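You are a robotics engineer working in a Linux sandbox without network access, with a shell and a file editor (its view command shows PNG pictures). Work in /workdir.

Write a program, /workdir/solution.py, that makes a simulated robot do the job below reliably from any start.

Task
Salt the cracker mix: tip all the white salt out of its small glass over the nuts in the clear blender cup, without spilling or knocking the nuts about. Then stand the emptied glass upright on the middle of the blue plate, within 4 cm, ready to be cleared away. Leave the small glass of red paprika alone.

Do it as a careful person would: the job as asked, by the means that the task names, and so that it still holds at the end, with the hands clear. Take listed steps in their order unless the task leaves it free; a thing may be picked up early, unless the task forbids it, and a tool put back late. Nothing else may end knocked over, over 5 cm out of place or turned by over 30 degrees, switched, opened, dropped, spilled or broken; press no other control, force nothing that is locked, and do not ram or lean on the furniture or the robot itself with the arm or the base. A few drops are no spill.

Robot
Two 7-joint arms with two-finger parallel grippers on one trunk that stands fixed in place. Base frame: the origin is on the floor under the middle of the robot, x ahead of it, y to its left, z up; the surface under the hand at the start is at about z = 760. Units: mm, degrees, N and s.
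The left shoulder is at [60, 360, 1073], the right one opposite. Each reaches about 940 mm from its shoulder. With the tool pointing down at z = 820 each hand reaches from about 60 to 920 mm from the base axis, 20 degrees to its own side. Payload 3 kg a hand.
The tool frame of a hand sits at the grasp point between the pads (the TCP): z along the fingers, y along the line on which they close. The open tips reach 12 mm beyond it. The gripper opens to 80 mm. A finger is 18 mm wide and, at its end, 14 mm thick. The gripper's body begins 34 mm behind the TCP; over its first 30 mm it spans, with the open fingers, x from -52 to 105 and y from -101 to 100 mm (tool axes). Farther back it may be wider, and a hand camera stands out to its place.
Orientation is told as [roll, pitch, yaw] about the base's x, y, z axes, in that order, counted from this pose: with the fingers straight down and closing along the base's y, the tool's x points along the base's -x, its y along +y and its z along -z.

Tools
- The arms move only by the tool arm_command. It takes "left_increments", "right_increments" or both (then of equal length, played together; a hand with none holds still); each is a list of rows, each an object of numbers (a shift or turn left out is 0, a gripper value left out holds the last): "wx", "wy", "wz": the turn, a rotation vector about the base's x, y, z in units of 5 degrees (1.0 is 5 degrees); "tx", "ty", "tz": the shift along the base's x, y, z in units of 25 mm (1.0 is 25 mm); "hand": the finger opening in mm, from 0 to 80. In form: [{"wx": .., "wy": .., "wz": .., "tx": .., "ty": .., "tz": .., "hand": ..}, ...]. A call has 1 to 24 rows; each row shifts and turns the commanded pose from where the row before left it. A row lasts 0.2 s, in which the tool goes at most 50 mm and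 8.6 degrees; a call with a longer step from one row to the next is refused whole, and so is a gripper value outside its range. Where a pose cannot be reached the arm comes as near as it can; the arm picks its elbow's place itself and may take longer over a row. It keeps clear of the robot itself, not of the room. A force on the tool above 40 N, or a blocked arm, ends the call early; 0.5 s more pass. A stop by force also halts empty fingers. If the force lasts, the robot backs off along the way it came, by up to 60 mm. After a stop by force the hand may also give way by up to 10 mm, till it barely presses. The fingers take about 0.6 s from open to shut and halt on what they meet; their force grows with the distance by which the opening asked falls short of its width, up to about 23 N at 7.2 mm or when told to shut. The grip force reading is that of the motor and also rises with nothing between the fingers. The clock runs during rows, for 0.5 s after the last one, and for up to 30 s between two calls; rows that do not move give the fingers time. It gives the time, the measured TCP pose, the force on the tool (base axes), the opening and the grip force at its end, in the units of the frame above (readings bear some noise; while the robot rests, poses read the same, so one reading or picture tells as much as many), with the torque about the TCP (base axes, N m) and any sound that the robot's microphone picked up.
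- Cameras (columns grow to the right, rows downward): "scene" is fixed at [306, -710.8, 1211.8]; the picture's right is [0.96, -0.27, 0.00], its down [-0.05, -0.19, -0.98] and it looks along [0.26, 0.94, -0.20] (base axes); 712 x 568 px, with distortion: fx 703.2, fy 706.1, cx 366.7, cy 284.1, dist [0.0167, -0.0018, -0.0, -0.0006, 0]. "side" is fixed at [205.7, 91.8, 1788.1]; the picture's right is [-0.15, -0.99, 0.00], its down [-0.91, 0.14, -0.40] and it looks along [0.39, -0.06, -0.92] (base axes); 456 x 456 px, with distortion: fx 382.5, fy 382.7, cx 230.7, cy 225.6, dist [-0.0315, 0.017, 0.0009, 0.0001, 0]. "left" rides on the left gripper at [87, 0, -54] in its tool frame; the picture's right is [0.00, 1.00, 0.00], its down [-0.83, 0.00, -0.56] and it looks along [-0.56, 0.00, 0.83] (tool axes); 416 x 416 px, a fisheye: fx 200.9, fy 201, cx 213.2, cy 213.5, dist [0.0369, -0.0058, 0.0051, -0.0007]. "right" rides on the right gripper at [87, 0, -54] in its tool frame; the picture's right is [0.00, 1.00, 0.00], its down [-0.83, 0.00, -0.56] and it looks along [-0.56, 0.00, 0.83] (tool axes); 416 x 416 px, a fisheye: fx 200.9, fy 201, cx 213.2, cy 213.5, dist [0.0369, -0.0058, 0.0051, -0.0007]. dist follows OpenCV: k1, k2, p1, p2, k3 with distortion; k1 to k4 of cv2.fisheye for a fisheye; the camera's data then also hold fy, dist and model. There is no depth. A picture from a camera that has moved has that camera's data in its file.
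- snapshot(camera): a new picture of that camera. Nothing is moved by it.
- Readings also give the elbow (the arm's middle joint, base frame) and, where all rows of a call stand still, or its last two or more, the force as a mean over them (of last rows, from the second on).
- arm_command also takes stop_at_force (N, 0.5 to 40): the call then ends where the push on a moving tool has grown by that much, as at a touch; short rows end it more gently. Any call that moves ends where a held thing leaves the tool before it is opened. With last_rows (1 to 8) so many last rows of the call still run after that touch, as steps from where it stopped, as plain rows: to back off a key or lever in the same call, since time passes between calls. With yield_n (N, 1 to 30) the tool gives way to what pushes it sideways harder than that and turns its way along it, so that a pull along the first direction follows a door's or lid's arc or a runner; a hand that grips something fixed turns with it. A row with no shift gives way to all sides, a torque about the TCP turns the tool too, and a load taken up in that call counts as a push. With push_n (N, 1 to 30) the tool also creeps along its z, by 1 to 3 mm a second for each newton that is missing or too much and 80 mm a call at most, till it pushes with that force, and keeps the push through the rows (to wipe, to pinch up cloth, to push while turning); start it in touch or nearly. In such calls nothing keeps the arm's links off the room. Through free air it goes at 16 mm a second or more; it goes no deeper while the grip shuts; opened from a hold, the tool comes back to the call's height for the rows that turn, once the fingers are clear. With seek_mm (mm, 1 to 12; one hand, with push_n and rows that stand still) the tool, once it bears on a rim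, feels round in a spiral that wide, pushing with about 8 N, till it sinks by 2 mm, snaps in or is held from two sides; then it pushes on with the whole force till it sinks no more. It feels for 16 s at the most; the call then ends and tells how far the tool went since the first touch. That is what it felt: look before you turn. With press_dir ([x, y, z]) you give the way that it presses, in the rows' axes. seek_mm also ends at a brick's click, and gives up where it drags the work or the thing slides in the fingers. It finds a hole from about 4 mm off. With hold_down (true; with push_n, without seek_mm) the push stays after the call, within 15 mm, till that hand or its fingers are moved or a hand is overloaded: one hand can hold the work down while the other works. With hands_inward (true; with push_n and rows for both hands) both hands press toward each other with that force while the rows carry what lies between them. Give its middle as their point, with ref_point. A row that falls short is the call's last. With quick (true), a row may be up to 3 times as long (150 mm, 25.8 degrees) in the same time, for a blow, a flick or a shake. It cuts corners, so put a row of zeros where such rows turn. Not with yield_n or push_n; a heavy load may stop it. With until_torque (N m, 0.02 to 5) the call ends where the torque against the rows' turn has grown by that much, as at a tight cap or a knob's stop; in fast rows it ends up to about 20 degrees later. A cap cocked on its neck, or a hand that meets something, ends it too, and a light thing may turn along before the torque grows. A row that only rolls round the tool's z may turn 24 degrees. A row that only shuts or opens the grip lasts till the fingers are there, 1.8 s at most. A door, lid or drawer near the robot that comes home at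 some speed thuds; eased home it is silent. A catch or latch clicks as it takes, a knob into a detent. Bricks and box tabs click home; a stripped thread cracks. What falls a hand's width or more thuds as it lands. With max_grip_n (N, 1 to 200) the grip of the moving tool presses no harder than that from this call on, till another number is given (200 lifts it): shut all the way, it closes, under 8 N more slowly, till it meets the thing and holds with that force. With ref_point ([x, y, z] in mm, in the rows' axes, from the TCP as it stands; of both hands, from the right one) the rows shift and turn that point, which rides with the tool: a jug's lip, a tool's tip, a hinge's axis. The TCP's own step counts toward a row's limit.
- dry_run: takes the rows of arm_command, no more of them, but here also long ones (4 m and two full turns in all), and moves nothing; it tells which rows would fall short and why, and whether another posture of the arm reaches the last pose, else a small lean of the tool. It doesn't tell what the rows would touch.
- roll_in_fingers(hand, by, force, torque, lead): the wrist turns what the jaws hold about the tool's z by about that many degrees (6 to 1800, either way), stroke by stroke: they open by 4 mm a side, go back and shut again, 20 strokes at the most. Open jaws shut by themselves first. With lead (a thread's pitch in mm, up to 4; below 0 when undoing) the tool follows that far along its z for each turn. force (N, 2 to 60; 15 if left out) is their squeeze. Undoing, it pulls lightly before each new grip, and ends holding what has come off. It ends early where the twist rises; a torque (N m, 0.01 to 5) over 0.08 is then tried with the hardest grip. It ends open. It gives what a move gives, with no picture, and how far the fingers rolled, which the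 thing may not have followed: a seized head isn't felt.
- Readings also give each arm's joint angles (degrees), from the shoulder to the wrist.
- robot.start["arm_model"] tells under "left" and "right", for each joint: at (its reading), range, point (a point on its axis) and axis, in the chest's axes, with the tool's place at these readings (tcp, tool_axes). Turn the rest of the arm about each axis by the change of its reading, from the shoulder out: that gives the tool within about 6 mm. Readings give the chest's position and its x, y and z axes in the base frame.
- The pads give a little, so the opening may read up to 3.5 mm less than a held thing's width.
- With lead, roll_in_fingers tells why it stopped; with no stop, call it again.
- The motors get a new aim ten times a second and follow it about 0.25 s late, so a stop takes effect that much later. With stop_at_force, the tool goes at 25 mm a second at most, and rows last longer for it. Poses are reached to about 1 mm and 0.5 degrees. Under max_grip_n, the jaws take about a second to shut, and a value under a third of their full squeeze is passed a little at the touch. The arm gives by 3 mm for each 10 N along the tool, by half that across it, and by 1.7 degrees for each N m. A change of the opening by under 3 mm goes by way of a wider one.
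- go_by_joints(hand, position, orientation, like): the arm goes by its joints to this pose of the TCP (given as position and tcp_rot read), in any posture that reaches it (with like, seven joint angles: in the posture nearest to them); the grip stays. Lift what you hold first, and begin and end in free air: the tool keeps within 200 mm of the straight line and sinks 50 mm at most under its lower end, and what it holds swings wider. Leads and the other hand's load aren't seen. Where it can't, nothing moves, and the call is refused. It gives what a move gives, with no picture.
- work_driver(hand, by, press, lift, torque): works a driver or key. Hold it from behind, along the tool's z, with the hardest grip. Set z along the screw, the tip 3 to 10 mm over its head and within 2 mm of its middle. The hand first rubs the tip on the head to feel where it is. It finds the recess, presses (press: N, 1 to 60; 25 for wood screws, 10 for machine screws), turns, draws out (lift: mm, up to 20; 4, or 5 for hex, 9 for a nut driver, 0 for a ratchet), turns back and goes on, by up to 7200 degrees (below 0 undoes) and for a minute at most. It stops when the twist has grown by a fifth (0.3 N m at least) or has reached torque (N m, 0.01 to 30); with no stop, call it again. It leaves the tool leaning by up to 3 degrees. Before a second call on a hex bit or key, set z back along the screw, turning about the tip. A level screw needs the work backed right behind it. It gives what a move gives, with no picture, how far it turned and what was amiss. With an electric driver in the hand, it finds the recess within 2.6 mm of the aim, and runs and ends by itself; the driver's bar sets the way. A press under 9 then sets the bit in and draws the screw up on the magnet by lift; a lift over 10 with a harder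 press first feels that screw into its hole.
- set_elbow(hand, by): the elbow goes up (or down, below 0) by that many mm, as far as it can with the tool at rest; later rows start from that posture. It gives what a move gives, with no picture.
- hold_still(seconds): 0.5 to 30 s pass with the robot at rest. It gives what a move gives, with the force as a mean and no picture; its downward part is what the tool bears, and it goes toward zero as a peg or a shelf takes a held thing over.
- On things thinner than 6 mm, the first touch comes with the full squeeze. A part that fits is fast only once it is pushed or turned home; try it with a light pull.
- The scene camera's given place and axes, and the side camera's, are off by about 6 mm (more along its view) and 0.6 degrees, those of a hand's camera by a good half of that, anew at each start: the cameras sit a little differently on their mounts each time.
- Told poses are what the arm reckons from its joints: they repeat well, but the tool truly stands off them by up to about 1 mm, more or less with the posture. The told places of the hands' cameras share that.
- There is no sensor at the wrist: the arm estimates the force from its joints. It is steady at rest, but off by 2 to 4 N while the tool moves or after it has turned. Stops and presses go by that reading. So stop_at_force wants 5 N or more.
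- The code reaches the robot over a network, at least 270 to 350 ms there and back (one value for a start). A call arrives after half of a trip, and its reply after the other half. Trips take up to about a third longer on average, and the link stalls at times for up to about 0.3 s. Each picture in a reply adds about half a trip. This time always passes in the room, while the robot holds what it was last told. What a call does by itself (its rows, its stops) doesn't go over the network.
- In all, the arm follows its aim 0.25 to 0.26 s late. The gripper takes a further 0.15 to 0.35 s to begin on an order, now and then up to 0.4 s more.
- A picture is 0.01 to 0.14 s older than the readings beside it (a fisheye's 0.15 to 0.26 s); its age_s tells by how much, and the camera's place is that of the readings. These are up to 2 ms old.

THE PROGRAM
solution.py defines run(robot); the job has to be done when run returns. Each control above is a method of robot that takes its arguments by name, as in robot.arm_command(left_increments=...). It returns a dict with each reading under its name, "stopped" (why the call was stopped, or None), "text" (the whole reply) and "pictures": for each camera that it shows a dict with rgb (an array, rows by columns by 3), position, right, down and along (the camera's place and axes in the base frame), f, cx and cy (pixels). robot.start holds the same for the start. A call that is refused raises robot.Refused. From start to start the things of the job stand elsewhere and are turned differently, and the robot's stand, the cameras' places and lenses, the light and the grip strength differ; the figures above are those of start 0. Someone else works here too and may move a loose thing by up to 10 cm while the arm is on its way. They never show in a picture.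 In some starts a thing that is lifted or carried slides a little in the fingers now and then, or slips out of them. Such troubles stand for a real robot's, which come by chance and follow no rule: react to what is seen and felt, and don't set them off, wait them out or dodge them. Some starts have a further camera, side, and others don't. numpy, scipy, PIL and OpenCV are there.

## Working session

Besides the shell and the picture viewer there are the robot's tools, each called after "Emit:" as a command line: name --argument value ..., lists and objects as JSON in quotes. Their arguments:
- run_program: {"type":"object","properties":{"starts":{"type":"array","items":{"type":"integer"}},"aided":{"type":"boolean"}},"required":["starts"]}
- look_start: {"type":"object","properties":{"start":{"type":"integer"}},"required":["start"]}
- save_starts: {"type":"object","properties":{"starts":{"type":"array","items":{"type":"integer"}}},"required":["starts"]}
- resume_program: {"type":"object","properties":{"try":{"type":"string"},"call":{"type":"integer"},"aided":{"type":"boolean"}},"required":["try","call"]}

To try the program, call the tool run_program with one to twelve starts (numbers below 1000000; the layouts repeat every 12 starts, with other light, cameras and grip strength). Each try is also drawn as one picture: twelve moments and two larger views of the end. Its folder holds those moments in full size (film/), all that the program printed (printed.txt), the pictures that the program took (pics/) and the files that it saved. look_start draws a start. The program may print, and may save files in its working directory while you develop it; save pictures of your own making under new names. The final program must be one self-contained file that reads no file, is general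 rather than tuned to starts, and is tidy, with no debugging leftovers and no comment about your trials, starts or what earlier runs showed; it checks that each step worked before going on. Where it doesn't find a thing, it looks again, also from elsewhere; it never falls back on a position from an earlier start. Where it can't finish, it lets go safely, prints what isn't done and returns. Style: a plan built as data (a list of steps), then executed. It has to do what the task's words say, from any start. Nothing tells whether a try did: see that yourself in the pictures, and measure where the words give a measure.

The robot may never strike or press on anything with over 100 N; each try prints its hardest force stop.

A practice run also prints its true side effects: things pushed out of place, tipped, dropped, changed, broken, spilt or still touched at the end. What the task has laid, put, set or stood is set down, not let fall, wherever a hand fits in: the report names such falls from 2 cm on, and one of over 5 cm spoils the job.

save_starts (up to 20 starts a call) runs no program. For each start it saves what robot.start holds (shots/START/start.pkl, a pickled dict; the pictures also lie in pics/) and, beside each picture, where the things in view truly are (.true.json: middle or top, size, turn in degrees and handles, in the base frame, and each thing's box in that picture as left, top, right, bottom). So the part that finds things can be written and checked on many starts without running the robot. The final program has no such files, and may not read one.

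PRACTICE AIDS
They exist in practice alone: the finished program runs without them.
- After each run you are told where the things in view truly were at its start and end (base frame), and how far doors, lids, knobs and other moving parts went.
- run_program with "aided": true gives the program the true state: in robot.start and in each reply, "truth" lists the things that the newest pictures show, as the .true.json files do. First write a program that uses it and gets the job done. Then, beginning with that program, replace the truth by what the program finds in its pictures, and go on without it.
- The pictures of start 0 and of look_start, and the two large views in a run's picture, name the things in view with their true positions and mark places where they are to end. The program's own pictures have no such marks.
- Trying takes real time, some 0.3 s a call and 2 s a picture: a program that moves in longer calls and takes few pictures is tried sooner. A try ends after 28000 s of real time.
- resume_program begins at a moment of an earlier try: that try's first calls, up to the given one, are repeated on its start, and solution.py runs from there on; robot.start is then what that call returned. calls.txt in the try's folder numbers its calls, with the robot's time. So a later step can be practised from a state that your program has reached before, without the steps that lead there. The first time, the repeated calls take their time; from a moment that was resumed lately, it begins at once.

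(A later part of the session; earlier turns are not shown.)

View /workdir/v/m_scene_0.png

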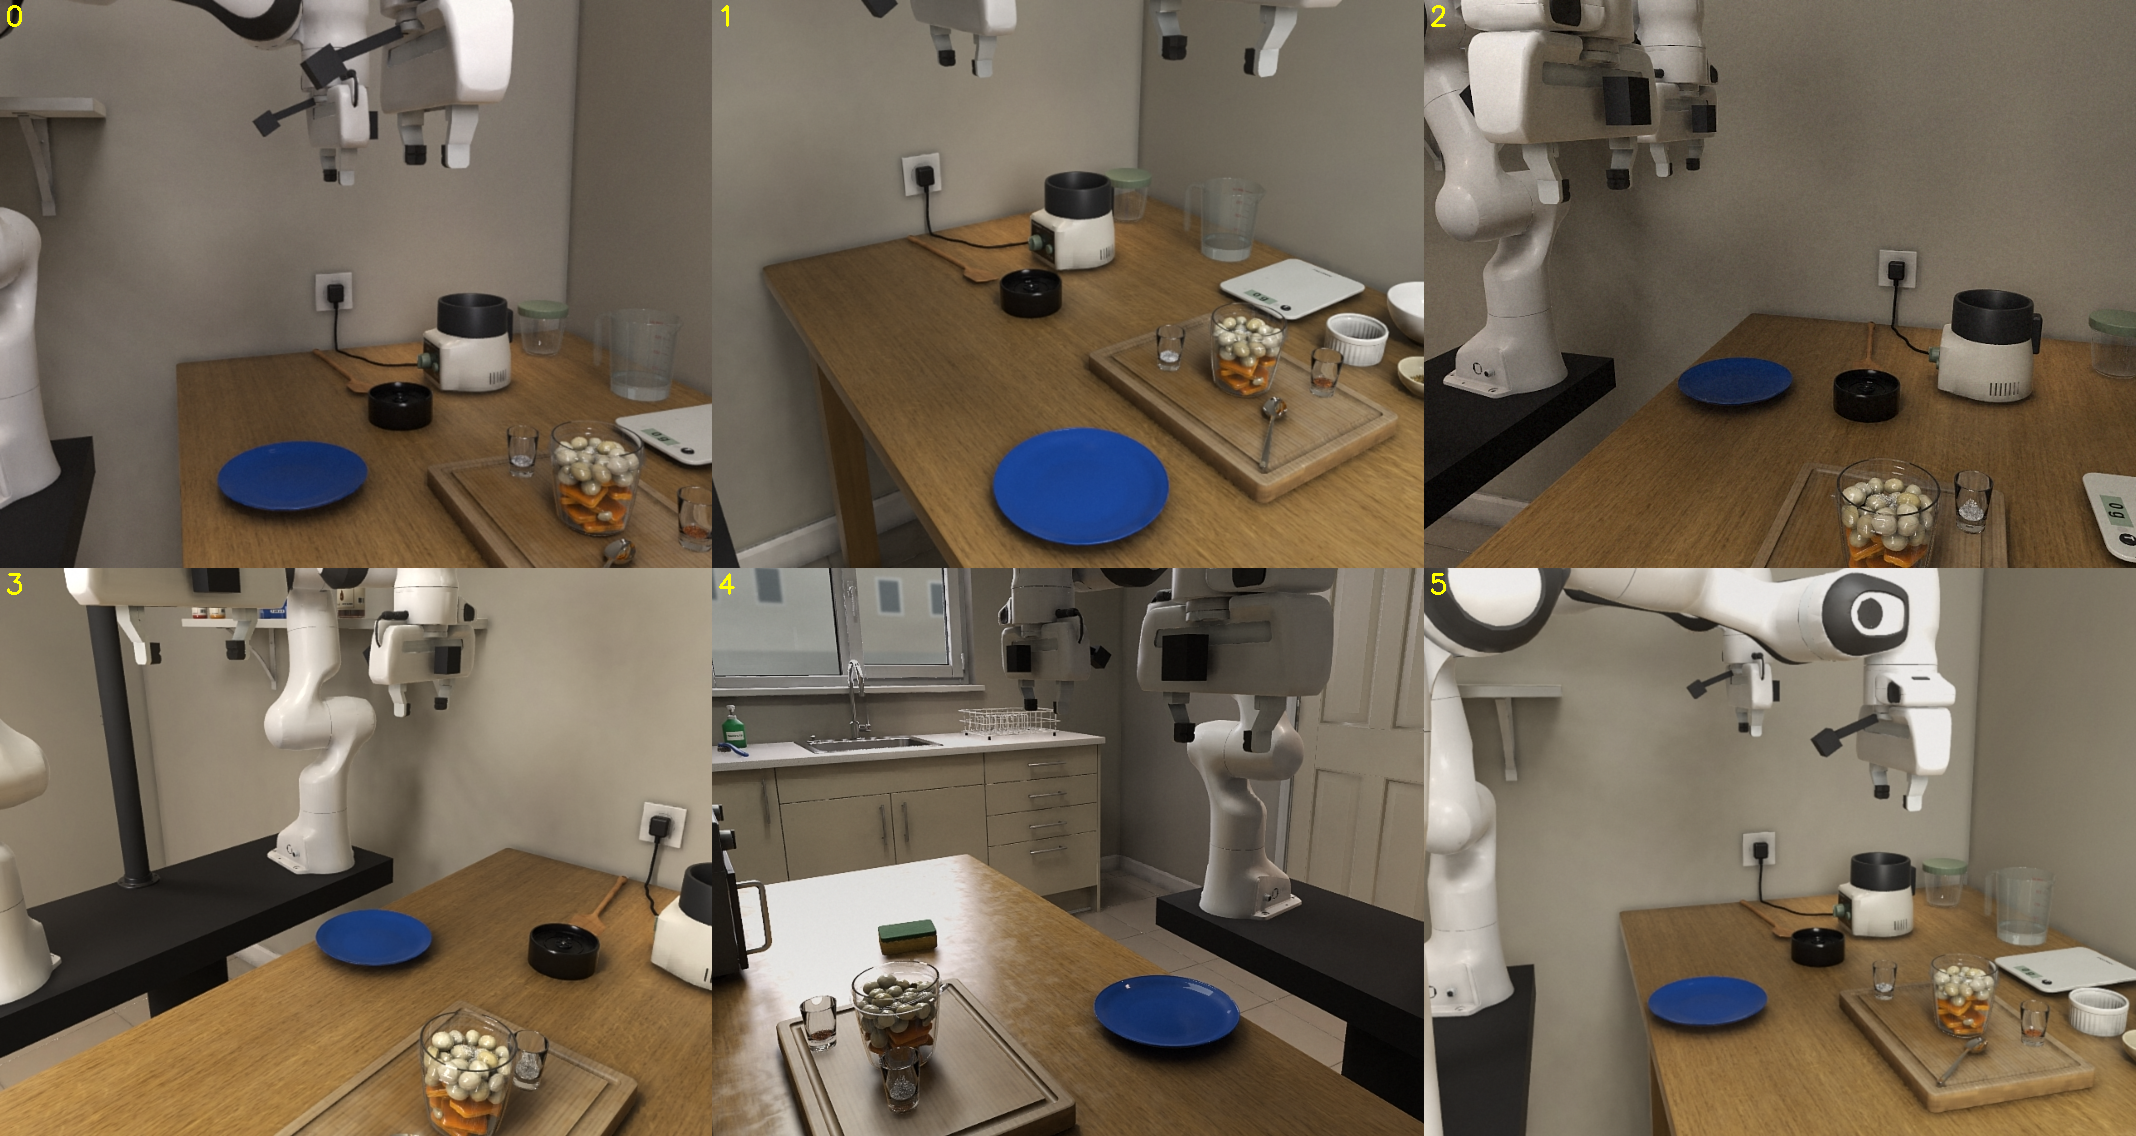

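View /workdir/v/m_scene_6.png

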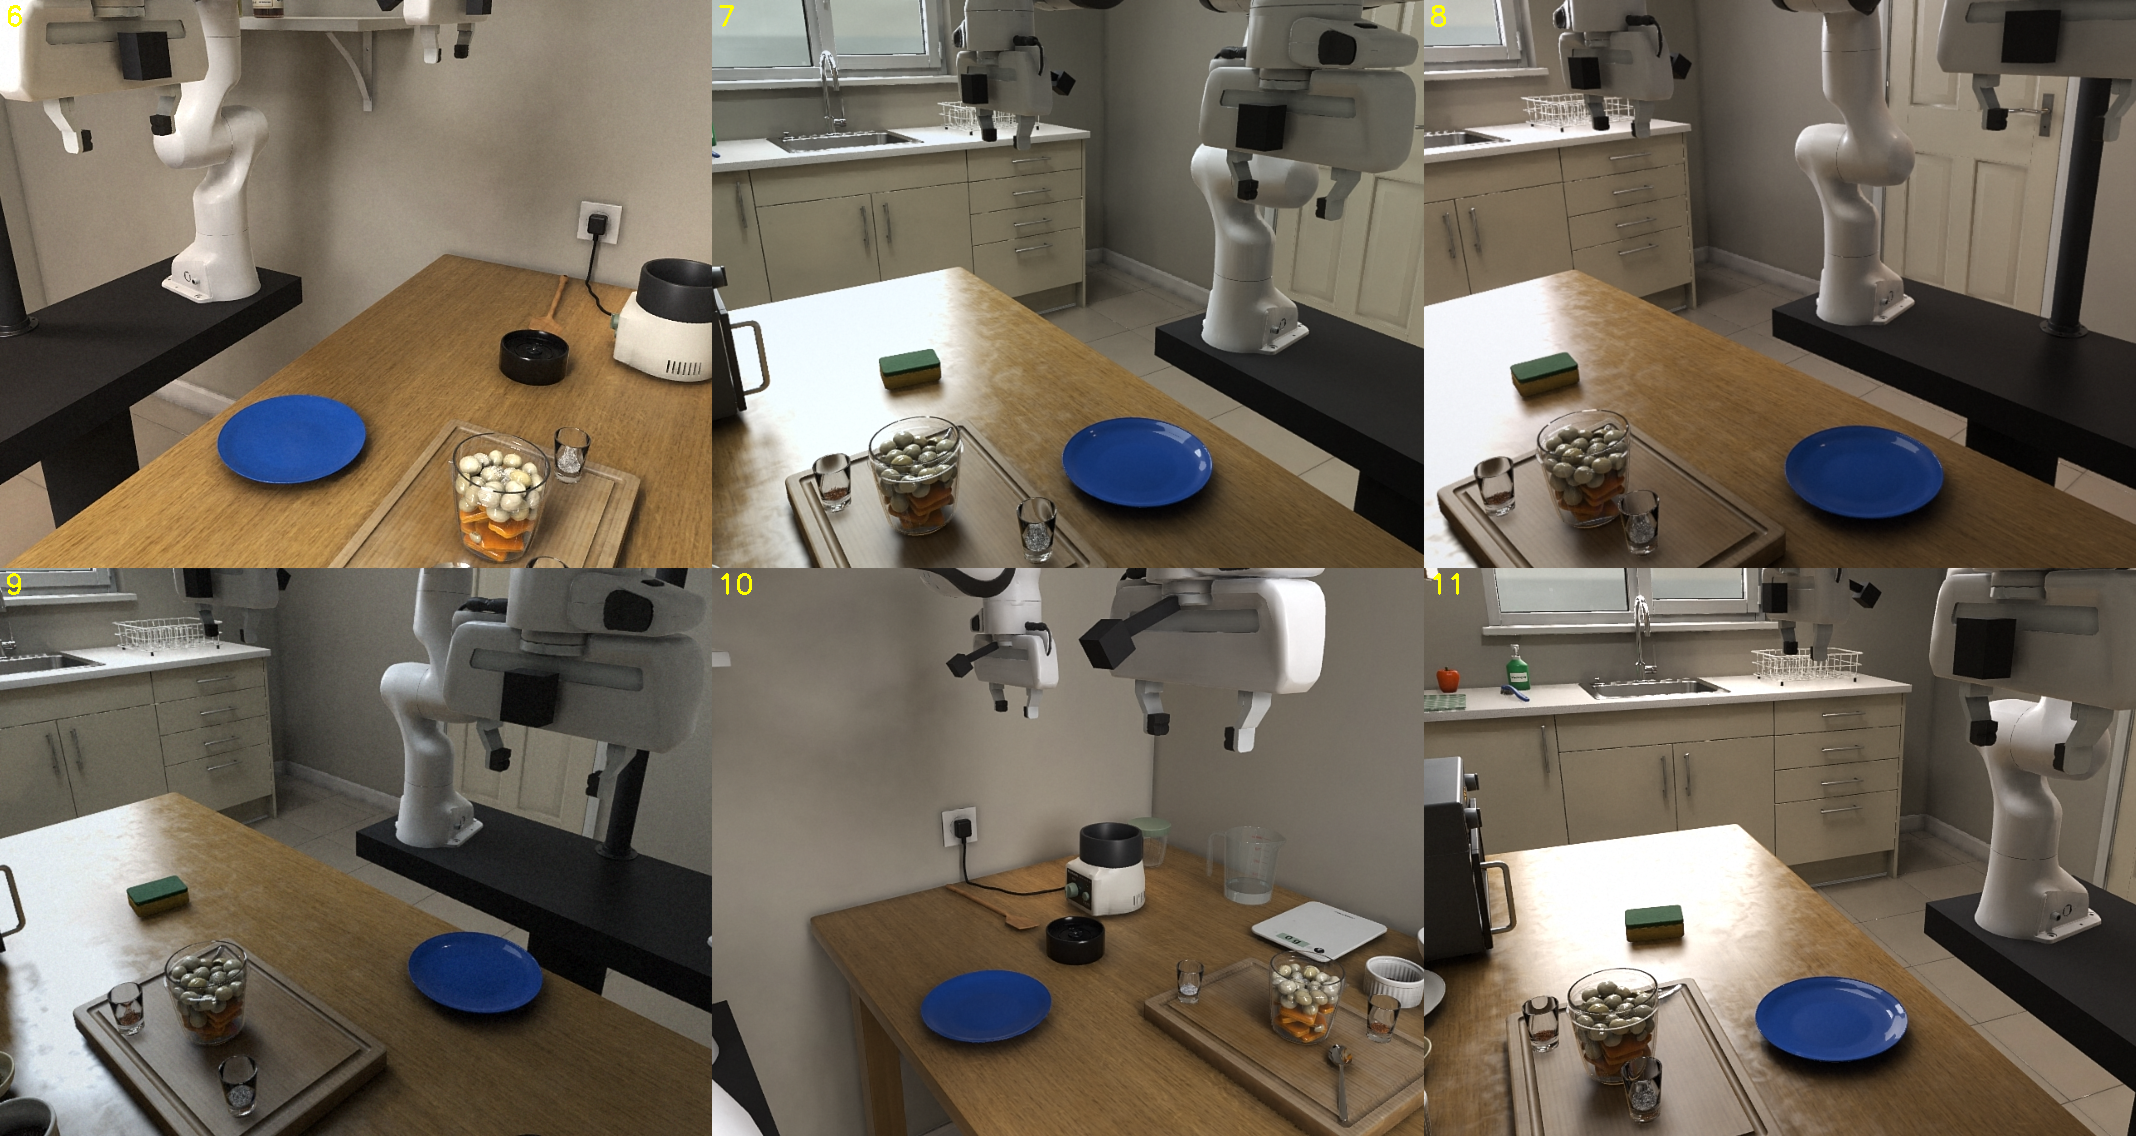

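View /workdir/v/m_left_0.png

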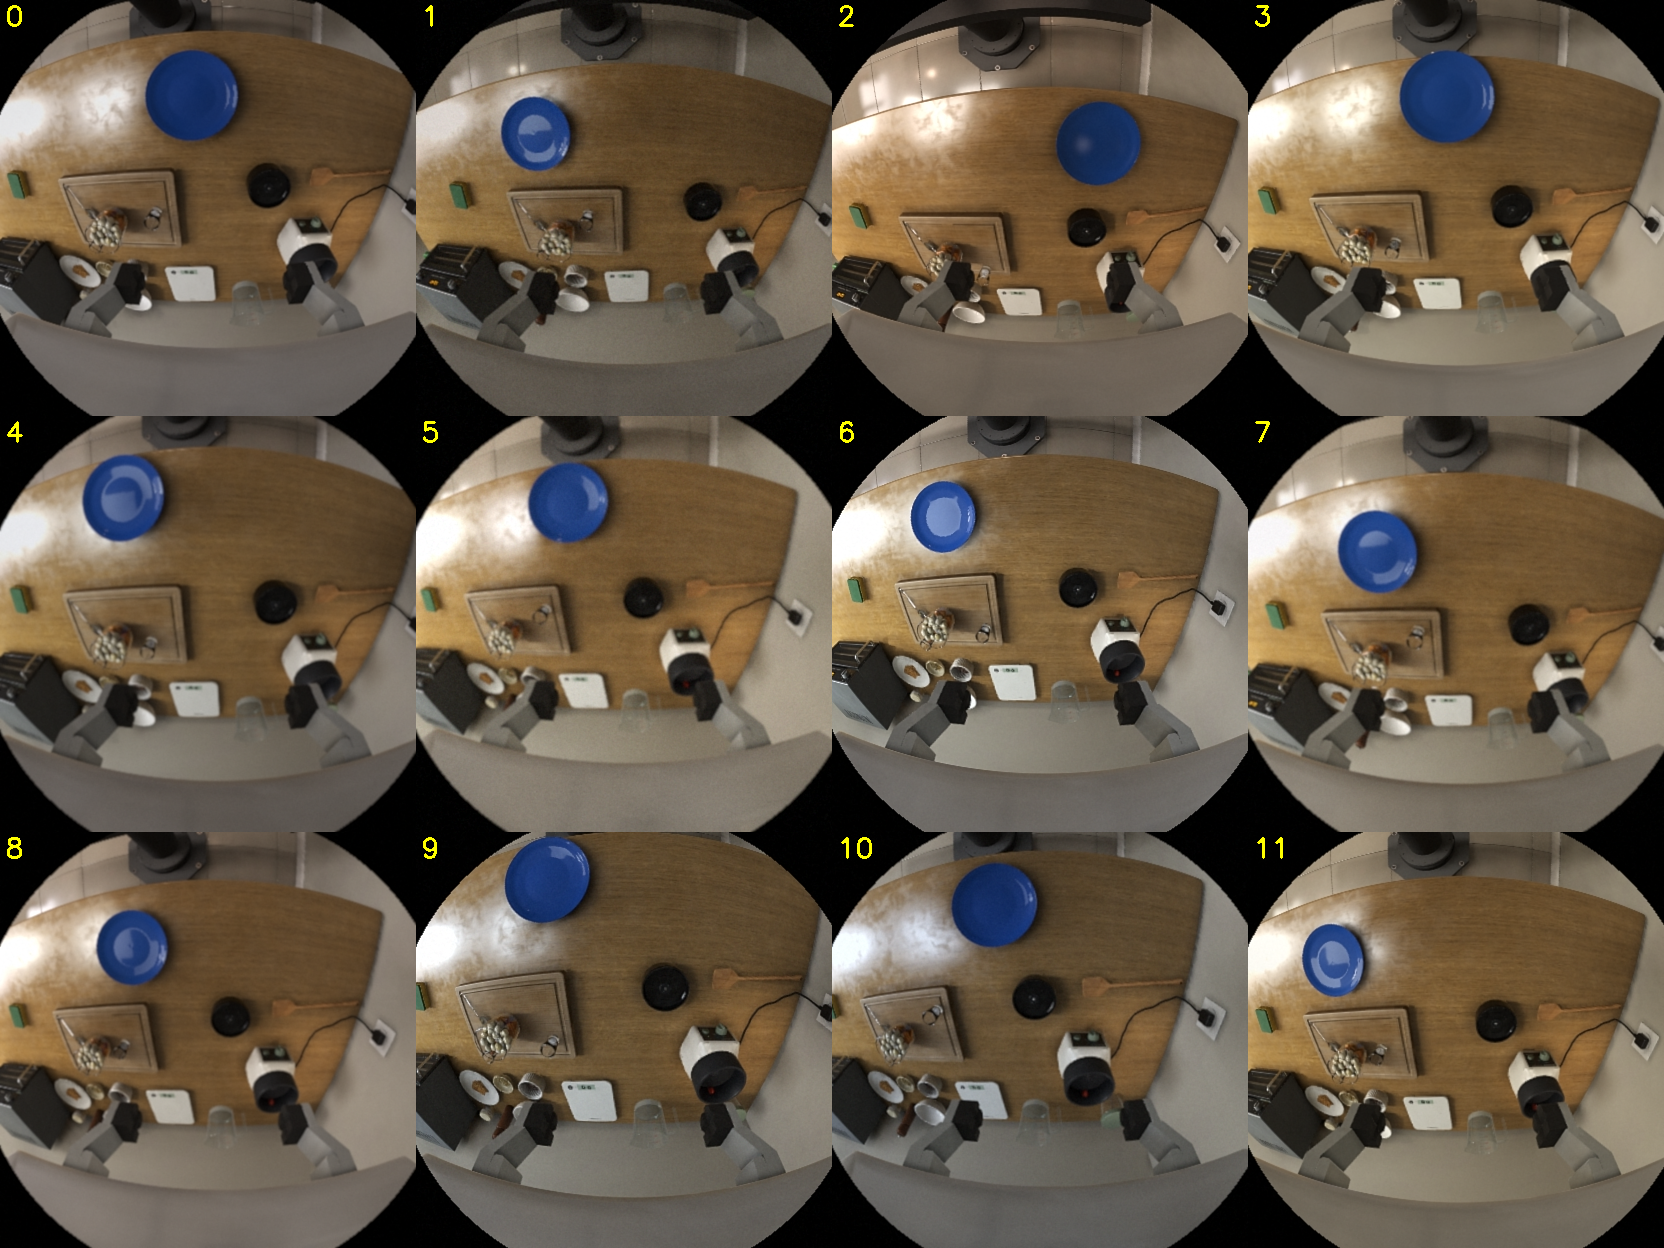

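View /workdir/v/m_side_0.png

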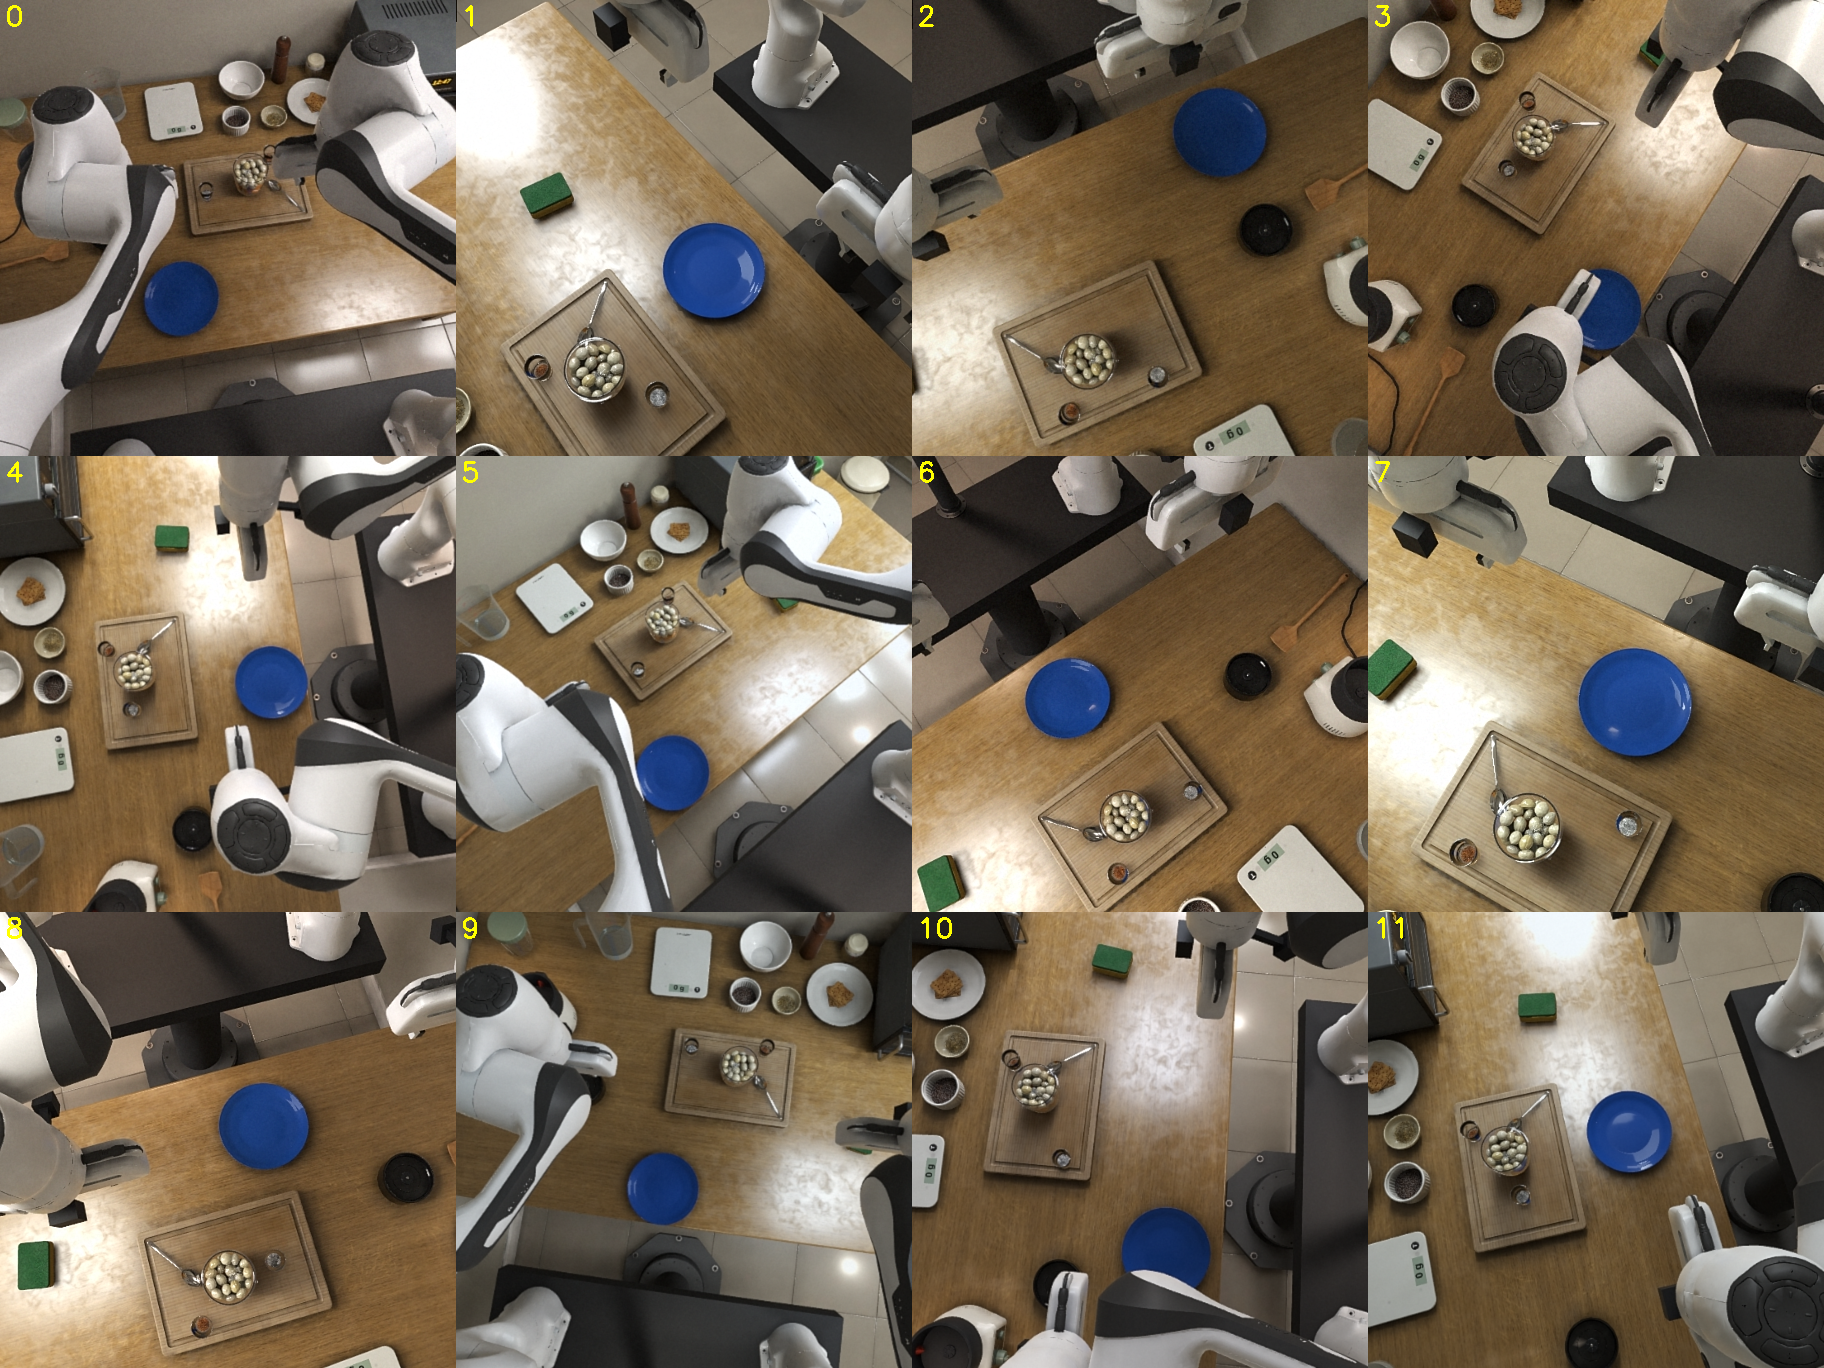

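```bash
cd /workdir && cat > zoom.py <<'E'
import pickle, cv2, numpy as np, json
ims=[]
for s in [2,6,7,8,4,3]:
    st=pickle.load(open(f'shots/{s}/start.pkl','rb'))
    im=st['pictures']['scene']['rgb'][:,:,::-1]
    th=json.load(open(f'shots/{s}/pics/000_scene.true.json'))['things']
    b=[t['box'] for t in th if t['name']=='salt glass'][0]
    cx,cy=(b[0]+b[2])//2,(b[1]+b[3])//2
    c=cv2.getRectSubPix(np.ascontiguousarray(im),(80,90),(cx,cy))
    ims.append(cv2.resize(c,None,fx=5,fy=5,interpolation=cv2.INTER_CUBIC))
cv2.imwrite('v/z.png',np.vstack([np.hstack(ims[:3]),np.hstack(ims[3:])]))
E
python3 zoom.py
```

```text
(no output)
```

View /workdir/v/z.png

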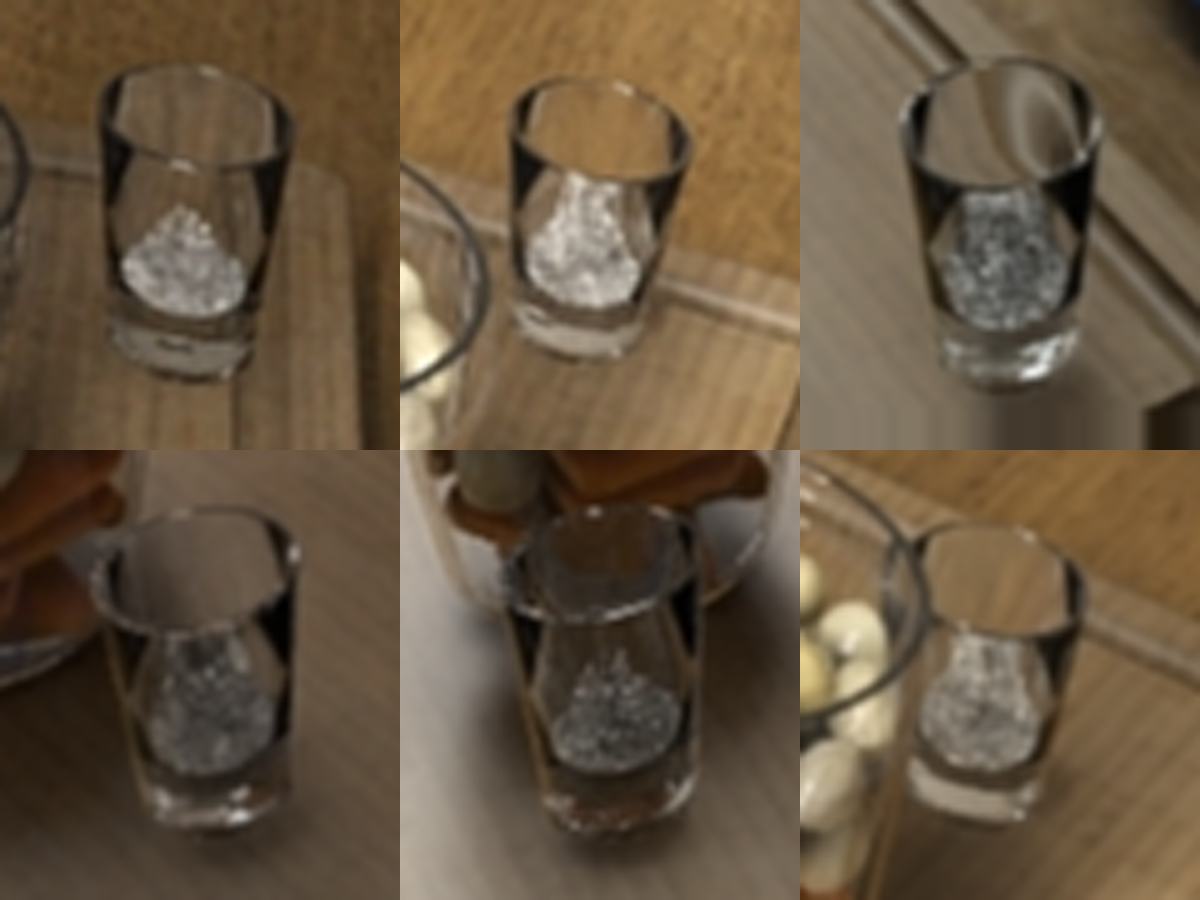

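```bash
cd /workdir && cat > kin.py <<'E'
import numpy as np, pickle
from scipy.spatial.transform import Rotation as Rot
from scipy.optimize import least_squares
st=pickle.load(open('/workdir/shots/0/start.pkl','rb'))
M=st['arm_model']['left']
AT=np.array(M['at']); RG=np.array(M['range']); PT=np.array(M['point'])+[0,0,1073]; AX=np.array(M['axis']); AX/=np.linalg.norm(AX,axis=1)[:,None]
TCP=np.array(M['tcp'])+[0,0,1073]; TA=np.array(M['tool_axes']).T
def rod(a,t):
    K=np.array([[0,-a[2],a[1]],[a[2],0,-a[0]],[-a[1],a[0],0]])
    return np.eye(3)+np.sin(t)*K+(1-np.cos(t))*K@K
def fk(q,full=False):
    R=np.eye(3);t=np.zeros(3);pts=[];axs=[]
    for i in range(7):
        pts.append(R@PT[i]+t);axs.append(R@AX[i])
        Ri=rod(AX[i],np.radians(q[i]-AT[i]))
        t=R@(PT[i]-Ri@PT[i])+t;R=R@Ri
    if full: return R@TCP+t,R@TA,np.array(pts),np.array(axs)
    return R@TCP+t,R@TA
def ik(p,R,q0,w=0.02,margin=3):
    def f(q):
        a,b=fk(q)
        return np.r_[a-p,Rot.from_matrix(b@R.T).as_rotvec()*300,(q-q0)*w]
    r=least_squares(f,np.clip(q0,RG[:,0]+margin+.1,RG[:,1]-margin-.1),bounds=(RG[:,0]+margin,RG[:,1]-margin))
    return r.x,np.linalg.norm(r.fun[:6])
def grasp_R(az,th):
    a,t=np.radians([az,th])
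    f=np.array([np.cos(a),np.sin(a),0]);u=np.array([0,0,1.])
    z=f*np.sin(t)-u*np.cos(t);x=f*np.cos(t)+u*np.sin(t)
    return np.c_[x,np.cross(z,x),z]
def box(lo,hi,s=6):
    g=np.meshgrid(*[np.linspace(a,b,max(2,int(np.ceil((b-a)/s))+1)) for a,b in zip(lo,hi)],indexing='ij')
    P=np.stack(g,-1).reshape(-1,3)
    return P[((P==lo)|(P==hi)).any(1)]
def hand_pts(w):
    h=w/2
    return np.vstack([box([-30,-102,-100],[30,102,-34]),box([-52,-25,-85],[-28,25,-34]),box([68,-16,-75],[105,16,-36]),box([30,-8,-110],[80,8,-60]),
      box([-9,h,-10],[9,h+14,12],4),box([-9,-h-14,-10],[9,-h,12],4),box([-10,h,-36],[10,h+26,-10],4),box([-10,-h-26,-36],[10,-h,-10],4),box([-45,-45,-260],[45,45,-100],12)])
def cup_dist(P,c):
    r=np.hypot(P[:,0]-c[0],P[:,1]-c[1]);z=P[:,2]
    rad=52-(888-np.minimum(z,888))*0.12
    return np.hypot(np.maximum(r-rad,0),np.maximum(z-888,0))+np.minimum(np.maximum(r-rad,z-888),0)
LAY=[((731,79),(748,-49)),((746,39),(798,-49)),((881,53),(798,-49)),((823,-56),(798,-149)),((878,-9),(848,-99)),((734,40),(798,-99)),((891,40),(848,-99)),((723,-22),(798,-149)),((796,-5),(798,-99)),((851,32),(798,-99)),((730,-2),(798,-149)),((792,-58),(798,-149))]
E
cat > t1.py <<'E'
from kin import *
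H=hand_pts(66)
np.set_printoptions(precision=0,suppress=True,linewidth=200)
for li in [0,2,3,4,6,8]:
    g,c=LAY[li]
    print('layout',li,g,c)
    for th in (55,62):
      for az in (-30,-40,-50,-60,-70,-80):
        R=grasp_R(az,th);p=np.array([*g,830.])
        P=H@R.T+p
        qB,eB=ik(p,R,np.array([10,55,20,45,-90,40,100.]))
        qB2,eB2=ik(p,R,np.array([10,55,20,45,90,40,100.]))
        if eB2<eB: qB,eB=qB2,eB2
        qA,eA=ik(p,R,np.array([20,55,0,45,0,20,-180.]))
        print(f'  th{th} az{az} cup {cup_dist(P,c).min():5.1f} board {P[:,2].min()-788:4.1f}  B {eB:4.1f} {qB}  A {eA:4.1f} {qA}')
E
python3 t1.py
```

```text
layout 0 (731, 79) (748, -49)
  th55 az-30 cup  39.0 board 18.9  B  0.0 [ 44.  46. -22.  96. 148.  19.  42.]  A 10.4 [   1.   53.   24.  108.   -0.  -30. -203.]
  th55 az-40 cup  44.7 board 18.9  B  0.0 [-20.  65.  51. 109.  12. -27. 116.]  A  0.0 [   1.   54.   16.  106.  -32.  -30. -180.]
  th55 az-50 cup  51.5 board 18.9  B  0.0 [ 16.  43.   7.  97. 116.  23.  41.]  A  0.0 [ -18.   62.   36.  103.  -48.  -19. -189.]
  th55 az-60 cup  59.3 board 18.9  B  0.0 [-31.  70.  56. 107. -10.  -5. 116.]  A  0.0 [ -34.   77.   56.  101.  -56.   -1. -206.]
  th55 az-70 cup  64.0 board 18.9  B  0.0 [ 6. 46. 14. 96. 85. 34. 51.]  A 19.3 [ -44.   96.   72.   99.  -78.   21. -206.]
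  th55 az-80 cup  65.9 board 18.9  B  0.0 [ 5. 47. 12. 93. 74. 43. 53.]  A 61.8 [ -45.   96.   74.  101.  -80.   26. -206.]
  th62 az-30 cup  39.2 board 12.0  B  0.0 [ 42.  45. -21.  99. 160.  27.  30.]  A 38.7 [  -5.   57.   30.  106.   -5.  -30. -206.]
  th62 az-40 cup  44.6 board 12.0  B  0.0 [ 27.  43.  -6. 100. 143.  29.  28.]  A 13.6 [ -15.   63.   37.  106.  -23.  -30. -206.]
  th62 az-50 cup  51.4 board 12.0  B  0.0 [-31.  76.  57. 109.  -9. -21. 116.]  A  0.0 [ -13.   64.   28.   98.  -56.  -30. -178.]
  th62 az-60 cup  59.2 board 12.0  B  0.0 [-36.  80.  60. 107. -20.  -7. 116.]  A  0.0 [ -38.   87.   60.  100.  -65.   -2. -206.]
  th62 az-70 cup  66.1 board 12.0  B  0.0 [-41.  87.  66. 102. -32.   8. 116.]  A 32.5 [ -44.   96.   69.  100.  -77.   12. -206.]
  th62 az-80 cup  72.1 board 12.0  B  0.0 [-43.  96.  73.  96. -40.  26. 112.]  A 74.7 [ -45.   96.   71.  102.  -80.   17. -206.]
layout 2 (881, 53) (798, -49)
  th55 az-30 cup -21.1 board 18.9  B  0.0 [25. 73.  1. 51. 78.  4. 99.]  A  0.0 [   7.   75.   21.   62.  -14.   -7. -193.]
  th55 az-40 cup -16.2 board 18.9  B  0.0 [21. 71.  4. 54. 78. 13. 89.]  A  0.0 [  -5.   81.   41.   61.  -27.    0. -206.]
  th55 az-50 cup  -5.7 board 18.9  B  0.0 [18. 70.  4. 54. 75. 23. 85.]  A  6.6 [ -16.   96.   70.   57.  -62.   17. -206.]
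  th55 az-60 cup  10.8 board 18.9  B  0.0 [16. 72.  3. 50. 70. 34. 83.]  A 42.8 [ -21.   96.   73.   64.  -68.   21. -206.]
  th55 az-70 cup  28.5 board 18.9  B  0.0 [ -9.  96.  73.  41. -28.  39. 110.]  A 81.6 [ -24.   96.   75.   69.  -72.   25. -206.]
  th55 az-80 cup  43.2 board 18.9  B 11.4 [-0. 92. 56. 27. -2. 53. 95.]  A 122.2 [ -26.   96.   77.   74.  -76.   29. -206.]
  th62 az-30 cup -21.0 board 12.0  B  0.0 [  3.  81.  42.  59.  20. -15. 116.]  A  0.0 [   6.   79.   23.   59.  -23.  -15. -187.]
  th62 az-40 cup -15.5 board 12.0  B  0.0 [16. 72. 12. 51. 94. 11. 66.]  A  0.0 [  -8.   88.   50.   59.  -37.   -5. -206.]
  th62 az-50 cup  -1.2 board 12.0  B  0.0 [14. 71. 11. 54. 85. 22. 69.]  A 18.9 [ -17.   96.   67.   61.  -60.    7. -206.]
  th62 az-60 cup  16.0 board 12.0  B  0.0 [13. 73.  9. 51. 78. 34. 72.]  A 54.7 [ -22.   96.   71.   67.  -66.   12. -206.]
  th62 az-70 cup  34.0 board 12.0  B  0.0 [12. 79.  6. 40. 71. 47. 76.]  A 93.3 [ -25.   96.   73.   72.  -70.   17. -206.]
  th62 az-80 cup  43.1 board 12.0  B 10.8 [-2. 95. 64. 27. -2. 53. 90.]  A 133.5 [ -27.   96.   75.   76.  -74.   21. -206.]
layout 3 (823, -56) (798, -149)
  th55 az-30 cup -13.9 board 18.9  B  0.0 [ 37.  73.  -3.  53.  77.  -3. 109.]  A  0.0 [  27.   71.    3.   66.   -3.  -12. -181.]
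  th55 az-40 cup   1.0 board 18.9  B  0.0 [30. 71.  6. 55. 80.  3. 90.]  A  0.0 [  12.   74.   24.   65.  -17.   -8. -194.]
  th55 az-50 cup   6.2 board 18.9  B  0.0 [27. 69.  7. 57. 79. 13. 84.]  A  0.0 [   0.   81.   44.   64.  -31.    1. -206.]
  th55 az-60 cup  12.0 board 18.9  B  0.0 [24. 68.  7. 57. 74. 24. 82.]  A  9.1 [ -10.   96.   71.   61.  -64.   17. -206.]
  th55 az-70 cup  19.3 board 18.9  B  0.0 [23. 70.  5. 53. 69. 35. 81.]  A 46.3 [ -14.   96.   74.   67.  -69.   22. -206.]
  th55 az-80 cup  27.2 board 18.9  B  0.0 [22. 76.  3. 42. 64. 48. 82.]  A 85.9 [ -17.   96.   76.   72.  -73.   26. -206.]
  th62 az-30 cup  -9.2 board 12.0  B  0.0 [ 17.  79.  35.  57.  33. -21. 116.]  A  0.0 [  26.   74.    3.   64.   -3.  -20. -181.]
  th62 az-40 cup   2.5 board 12.0  B  0.0 [  7.  80.  45.  64.  16. -15. 116.]  A  0.0 [  11.   78.   26.   62.  -26.  -15. -188.]
  th62 az-50 cup   6.1 board 12.0  B  0.0 [22. 70. 15. 55. 95. 13. 62.]  A  0.0 [  -3.   88.   52.   62.  -41.   -4. -206.]
  th62 az-60 cup  12.0 board 12.0  B  0.0 [20. 69. 13. 57. 84. 23. 67.]  A 21.5 [ -11.   96.   68.   64.  -62.    8. -206.]
  th62 az-70 cup  19.2 board 12.0  B  0.0 [19. 71. 11. 54. 76. 35. 70.]  A 58.4 [ -15.   96.   71.   70.  -68.   13. -206.]
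  th62 az-80 cup  27.1 board 12.0  B  0.0 [19. 76.  8. 44. 69. 48. 74.]  A 97.6 [ -18.   96.   73.   74.  -71.   18. -206.]
layout 4 (878, -9) (848, -99)
  th55 az-30 cup -16.5 board 18.9  B  5.3 [ 40.  82. -27.  42.  90.  11. 116.]  A  0.0 [  17.   80.   14.   50.   -6.   -3. -191.]
  th55 az-40 cup  -4.8 board 18.9  B  0.0 [ 28.  79.  -3.  42.  70.  13. 106.]  A  0.0 [   6.   84.   37.   49.  -19.    3. -206.]
  th55 az-50 cup   3.3 board 18.9  B  0.0 [25. 78. -0. 41. 70. 22. 97.]  A  7.8 [  -5.   96.   67.   47.  -57.   16. -206.]
  th55 az-60 cup   8.5 board 18.9  B  0.0 [  2.  90.  54.  40.  -8.  24. 116.]  A 40.3 [ -12.   96.   72.   57.  -65.   20. -206.]
  th55 az-70 cup  15.4 board 18.9  B  7.0 [  7.  93.  55.  27.  -2.  39. 105.]  A 77.1 [ -16.   96.   75.   63.  -70.   24. -206.]
  th55 az-80 cup  23.4 board 18.9  B 22.8 [ 5. 92. 55. 27. -1. 48. 97.]  A 116.3 [ -19.   96.   77.   68.  -74.   28. -206.]
  th62 az-30 cup -15.1 board 12.0  B  0.0 [ 29.  86.   1.  32.  74.   0. 106.]  A  0.0 [  16.   84.   18.   46.  -13.  -10. -189.]
  th62 az-40 cup   0.5 board 12.0  B  0.0 [24. 80.  8. 38. 81.  9. 85.]  A  0.0 [   3.   91.   48.   46.  -32.   -2. -206.]
  th62 az-50 cup   3.2 board 12.0  B  0.0 [21. 78.  8. 41. 79. 20. 81.]  A 18.9 [  -7.   96.   65.   53.  -55.    7. -206.]
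  th62 az-60 cup   8.4 board 12.0  B  0.0 [19. 81.  6. 37. 74. 32. 82.]  A 51.7 [ -13.   96.   70.   60.  -63.   12. -206.]
  th62 az-70 cup  15.4 board 12.0  B  4.7 [ 5. 96. 63. 27. -2. 38. 97.]  A 88.4 [ -17.   96.   73.   66.  -68.   16. -206.]
  th62 az-80 cup  23.3 board 12.0  B 21.7 [ 3. 95. 63. 27. -1. 47. 92.]  A 127.4 [ -20.   96.   75.   71.  -72.   20. -206.]
layout 6 (891, 40) (848, -99)
  th55 az-30 cup   8.2 board 18.9  B  0.0 [ 28.  78.  -6.  45.  72.   6. 111.]  A  0.0 [  10.   78.   21.   54.  -10.   -4. -195.]
  th55 az-40 cup  24.0 board 18.9  B  0.0 [23. 75. -0. 47. 73. 14. 97.]  A  0.0 [  -2.   85.   44.   53.  -29.    4. -206.]
  th55 az-50 cup  41.4 board 18.9  B  0.0 [20. 75.  1. 46. 71. 25. 91.]  A 13.2 [ -12.   96.   69.   53.  -60.   17. -206.]
  th55 az-60 cup  57.9 board 18.9  B  0.0 [ -5.  91.  60.  44. -16.  26. 116.]  A 48.0 [ -18.   96.   73.   61.  -67.   21. -206.]
  th55 az-70 cup  63.8 board 18.9  B  5.4 [  2.  93.  56.  27.  -3.  43. 102.]  A 86.1 [ -21.   96.   75.   66.  -72.   25. -206.]
  th55 az-80 cup  71.0 board 18.9  B 22.5 [ 1. 92. 56. 27. -1. 51. 95.]  A 126.1 [ -24.   96.   77.   71.  -75.   29. -206.]
  th62 az-30 cup  12.4 board 12.0  B  0.0 [23. 81.  8. 38. 85.  1. 85.]  A  0.0 [   7.   83.   26.   51.  -19.  -11. -193.]
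  th62 az-40 cup  29.0 board 12.0  B  0.0 [19. 76. 10. 44. 86. 12. 76.]  A  0.1 [  -5.   93.   55.   50.  -42.   -0. -206.]
  th62 az-50 cup  46.8 board 12.0  B  0.0 [17. 75.  9. 46. 81. 23. 76.]  A 24.8 [ -14.   96.   67.   57.  -59.    8. -206.]
  th62 az-60 cup  57.8 board 12.0  B  0.0 [15. 78.  6. 41. 75. 35. 79.]  A 59.6 [ -19.   96.   71.   64.  -65.   13. -206.]
  th62 az-70 cup  63.8 board 12.0  B  3.5 [ 1. 96. 64. 27. -2. 42. 96.]  A 97.5 [ -22.   96.   73.   69.  -70.   17. -206.]
  th62 az-80 cup  70.9 board 12.0  B 21.9 [-1. 95. 63. 27. -1. 51. 90.]  A 137.2 [ -25.   96.   75.   73.  -73.   22. -206.]
layout 8 (796, -5) (798, -99)
  th55 az-30 cup   2.4 board 18.9  B  0.0 [  9.  68.  35.  79.  36. -23. 116.]  A  0.0 [  21.   62.    6.   84.   -7.  -21. -181.]
  th55 az-40 cup   7.5 board 18.9  B  0.0 [  1.  69.  41.  82.  23. -16. 116.]  A  0.0 [   6.   66.   22.   82.  -25.  -16. -187.]
  th55 az-50 cup  14.4 board 18.9  B  0.0 [19. 59. 13. 73. 94. 13. 62.]  A  0.0 [  -8.   73.   42.   81.  -30.   -7. -206.]
  th55 az-60 cup  22.3 board 18.9  B  0.0 [17. 58. 12. 74. 83. 22. 66.]  A  0.1 [ -21.   91.   65.   76.  -61.   12. -206.]
  th55 az-70 cup  29.0 board 18.9  B  0.0 [16. 60. 10. 72. 74. 33. 68.]  A 34.6 [ -25.   96.   73.   79.  -72.   21. -206.]
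  th55 az-80 cup  35.0 board 18.9  B  0.0 [15. 62.  8. 67. 67. 44. 69.]  A 75.7 [ -27.   96.   75.   82.  -76.   26. -206.]
  th62 az-30 cup   2.3 board 12.0  B  0.0 [ 47.  63. -25.  69. 152.  14.  49.]  A  0.0 [  21.   66.    5.   82.   -8.  -29. -180.]
  th62 az-40 cup   7.4 board 12.0  B  0.0 [ -6.  77.  51.  83.   9. -23. 116.]  A  0.0 [   8.   69.   19.   79.  -31.  -25. -179.]
  th62 az-50 cup  14.4 board 12.0  B  0.0 [-12.  80.  55.  84.  -3. -13. 116.]  A  0.0 [ -11.   80.   47.   80.  -40.  -12. -204.]
  th62 az-60 cup  22.3 board 12.0  B  0.0 [-18.  85.  61.  82. -16.  -0. 116.]  A  8.2 [ -22.   96.   68.   77.  -67.    7. -206.]
  th62 az-70 cup  28.9 board 12.0  B  0.0 [12. 61. 14. 72. 82. 35. 58.]  A 47.4 [ -26.   96.   71.   81.  -71.   12. -206.]
  th62 az-80 cup  35.0 board 12.0  B  0.0 [12. 63. 12. 67. 73. 46. 62.]  A 88.1 [ -28.   96.   73.   84.  -74.   17. -206.]
```

```bash
cd /workdir && cat > t2.py <<'E'
from kin import *
np.set_printoptions(precision=0,suppress=True,linewidth=200)
def Rz(a): return rod([0,0,1],np.radians(a))
def Ry(a): return rod([0,1,0],np.radians(a))
h=14
a=np.linspace(0,2*np.pi,36)
G=np.vstack([np.c_[r*np.cos(a),r*np.sin(a),np.full(36,z)] for z,r in zip(np.linspace(h-56,h,10),np.linspace(16,20.5,10))])
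for th in (60,):
  for s in (5,15):
    print('theta',th,'s',s,' rows psi, cols tau', [45,60,75,90,100,110,120,130,140])
    for psi in (0,15,30,45,60,75,90,110,130,150,180):
        row=[];el=[]
        for tau in (45,60,75,90,100,110,120,130,140):
            Rg=Ry(tau)@Rz(psi);R=Rg@grasp_R(0,th)
            lip=Ry(tau)@[20,0,h]
            P=np.vstack([hand_pts(39)@R.T,G@Rg.T])-lip+[-s,0,0]
            for z in range(885,1020,1):
                if cup_dist(P+[0,0,z],(0,0)).min()>=10: break
            row.append(z-888);el.append(np.degrees(np.arcsin(R[2,2])))
        print(f'{psi:4d}',np.array(row),'  elev',np.array(el))
E
python3 t2.py
```

```text
theta 60 s 5  rows psi, cols tau [45, 60, 75, 90, 100, 110, 120, 130, 140]
   0 [47 34 20 11 11 12 27 51 84]   elev [-75. -90. -75. -60. -50. -40. -30. -20. -10.]
  15 [47 34 20 14 11 15 31 56 86]   elev [-71. -77. -70. -57. -47. -38. -28. -19.  -9.]
  30 [47 34 23 20 18 20 37 64 87]   elev [-62. -64. -59. -49. -41. -32. -24. -15.  -6.]
  45 [47 34 27 25 27 33 41 66 87]   elev [-52. -51. -46. -38. -31. -24. -16.  -8.  -1.]
  60 [47 35 36 53 62 68 68 65 86]   elev [-41. -39. -33. -26. -20. -14.  -7.  -1.   6.]
  75 [47 60 77 85 89 91 90 87 82]   elev [-31. -26. -20. -13.  -8.  -2.   3.   9.  14.]
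  90 [ 83  93  96  92  99 105 107 105  96]   elev [-21. -14.  -7.  -0.   5.  10.  14.  19.  23.]
 110 [ 91 101 112 119 121 126 128 127 122]   elev [-8.  0.  9. 17. 22. 27. 30. 33. 35.]
 130 [ 88 108 127 131 131 130 131 131 131]   elev [ 2. 13. 24. 34. 39. 44. 47. 48. 48.]
 150 [ 78 100 128 131 131 131 131 131 131]   elev [10. 24. 37. 49. 56. 61. 64. 64. 60.]
 180 [ 78  99 131 131 131 131 131 131 131]   elev [15. 30. 45. 60. 70. 80. 90. 80. 70.]
theta 60 s 15  rows psi, cols tau [45, 60, 75, 90, 100, 110, 120, 130, 140]
   0 [46 29 18 11 11 24 44 71 84]   elev [-75. -90. -75. -60. -50. -40. -30. -20. -10.]
  15 [46 29 18 14 12 27 48 74 86]   elev [-71. -77. -70. -57. -47. -38. -28. -19.  -9.]
  30 [46 29 23 20 18 32 53 76 87]   elev [-62. -64. -59. -49. -41. -32. -24. -15.  -6.]
  45 [46 31 27 25 30 34 54 76 87]   elev [-52. -51. -46. -38. -31. -24. -16.  -8.  -1.]
  60 [46 35 43 58 66 68 66 74 88]   elev [-41. -39. -33. -26. -20. -14.  -7.  -1.   6.]
  75 [51 68 78 85 89 91 90 85 88]   elev [-31. -26. -20. -13.  -8.  -2.   3.   9.  14.]
  90 [ 85  93  96  92 100 105 107 103  89]   elev [-21. -14.  -7.  -0.   5.  10.  14.  19.  23.]
 110 [ 91 101 113 119 121 126 128 127 116]   elev [-8.  0.  9. 17. 22. 27. 30. 33. 35.]
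 130 [ 89 111 127 131 131 130 131 131 131]   elev [ 2. 13. 24. 34. 39. 44. 47. 48. 48.]
 150 [ 81 104 131 131 131 131 131 131 131]   elev [10. 24. 37. 49. 56. 61. 64. 64. 60.]
 180 [ 78 105 131 131 131 131 131 131 131]   elev [15. 30. 45. 60. 70. 80. 90. 80. 70.]
```

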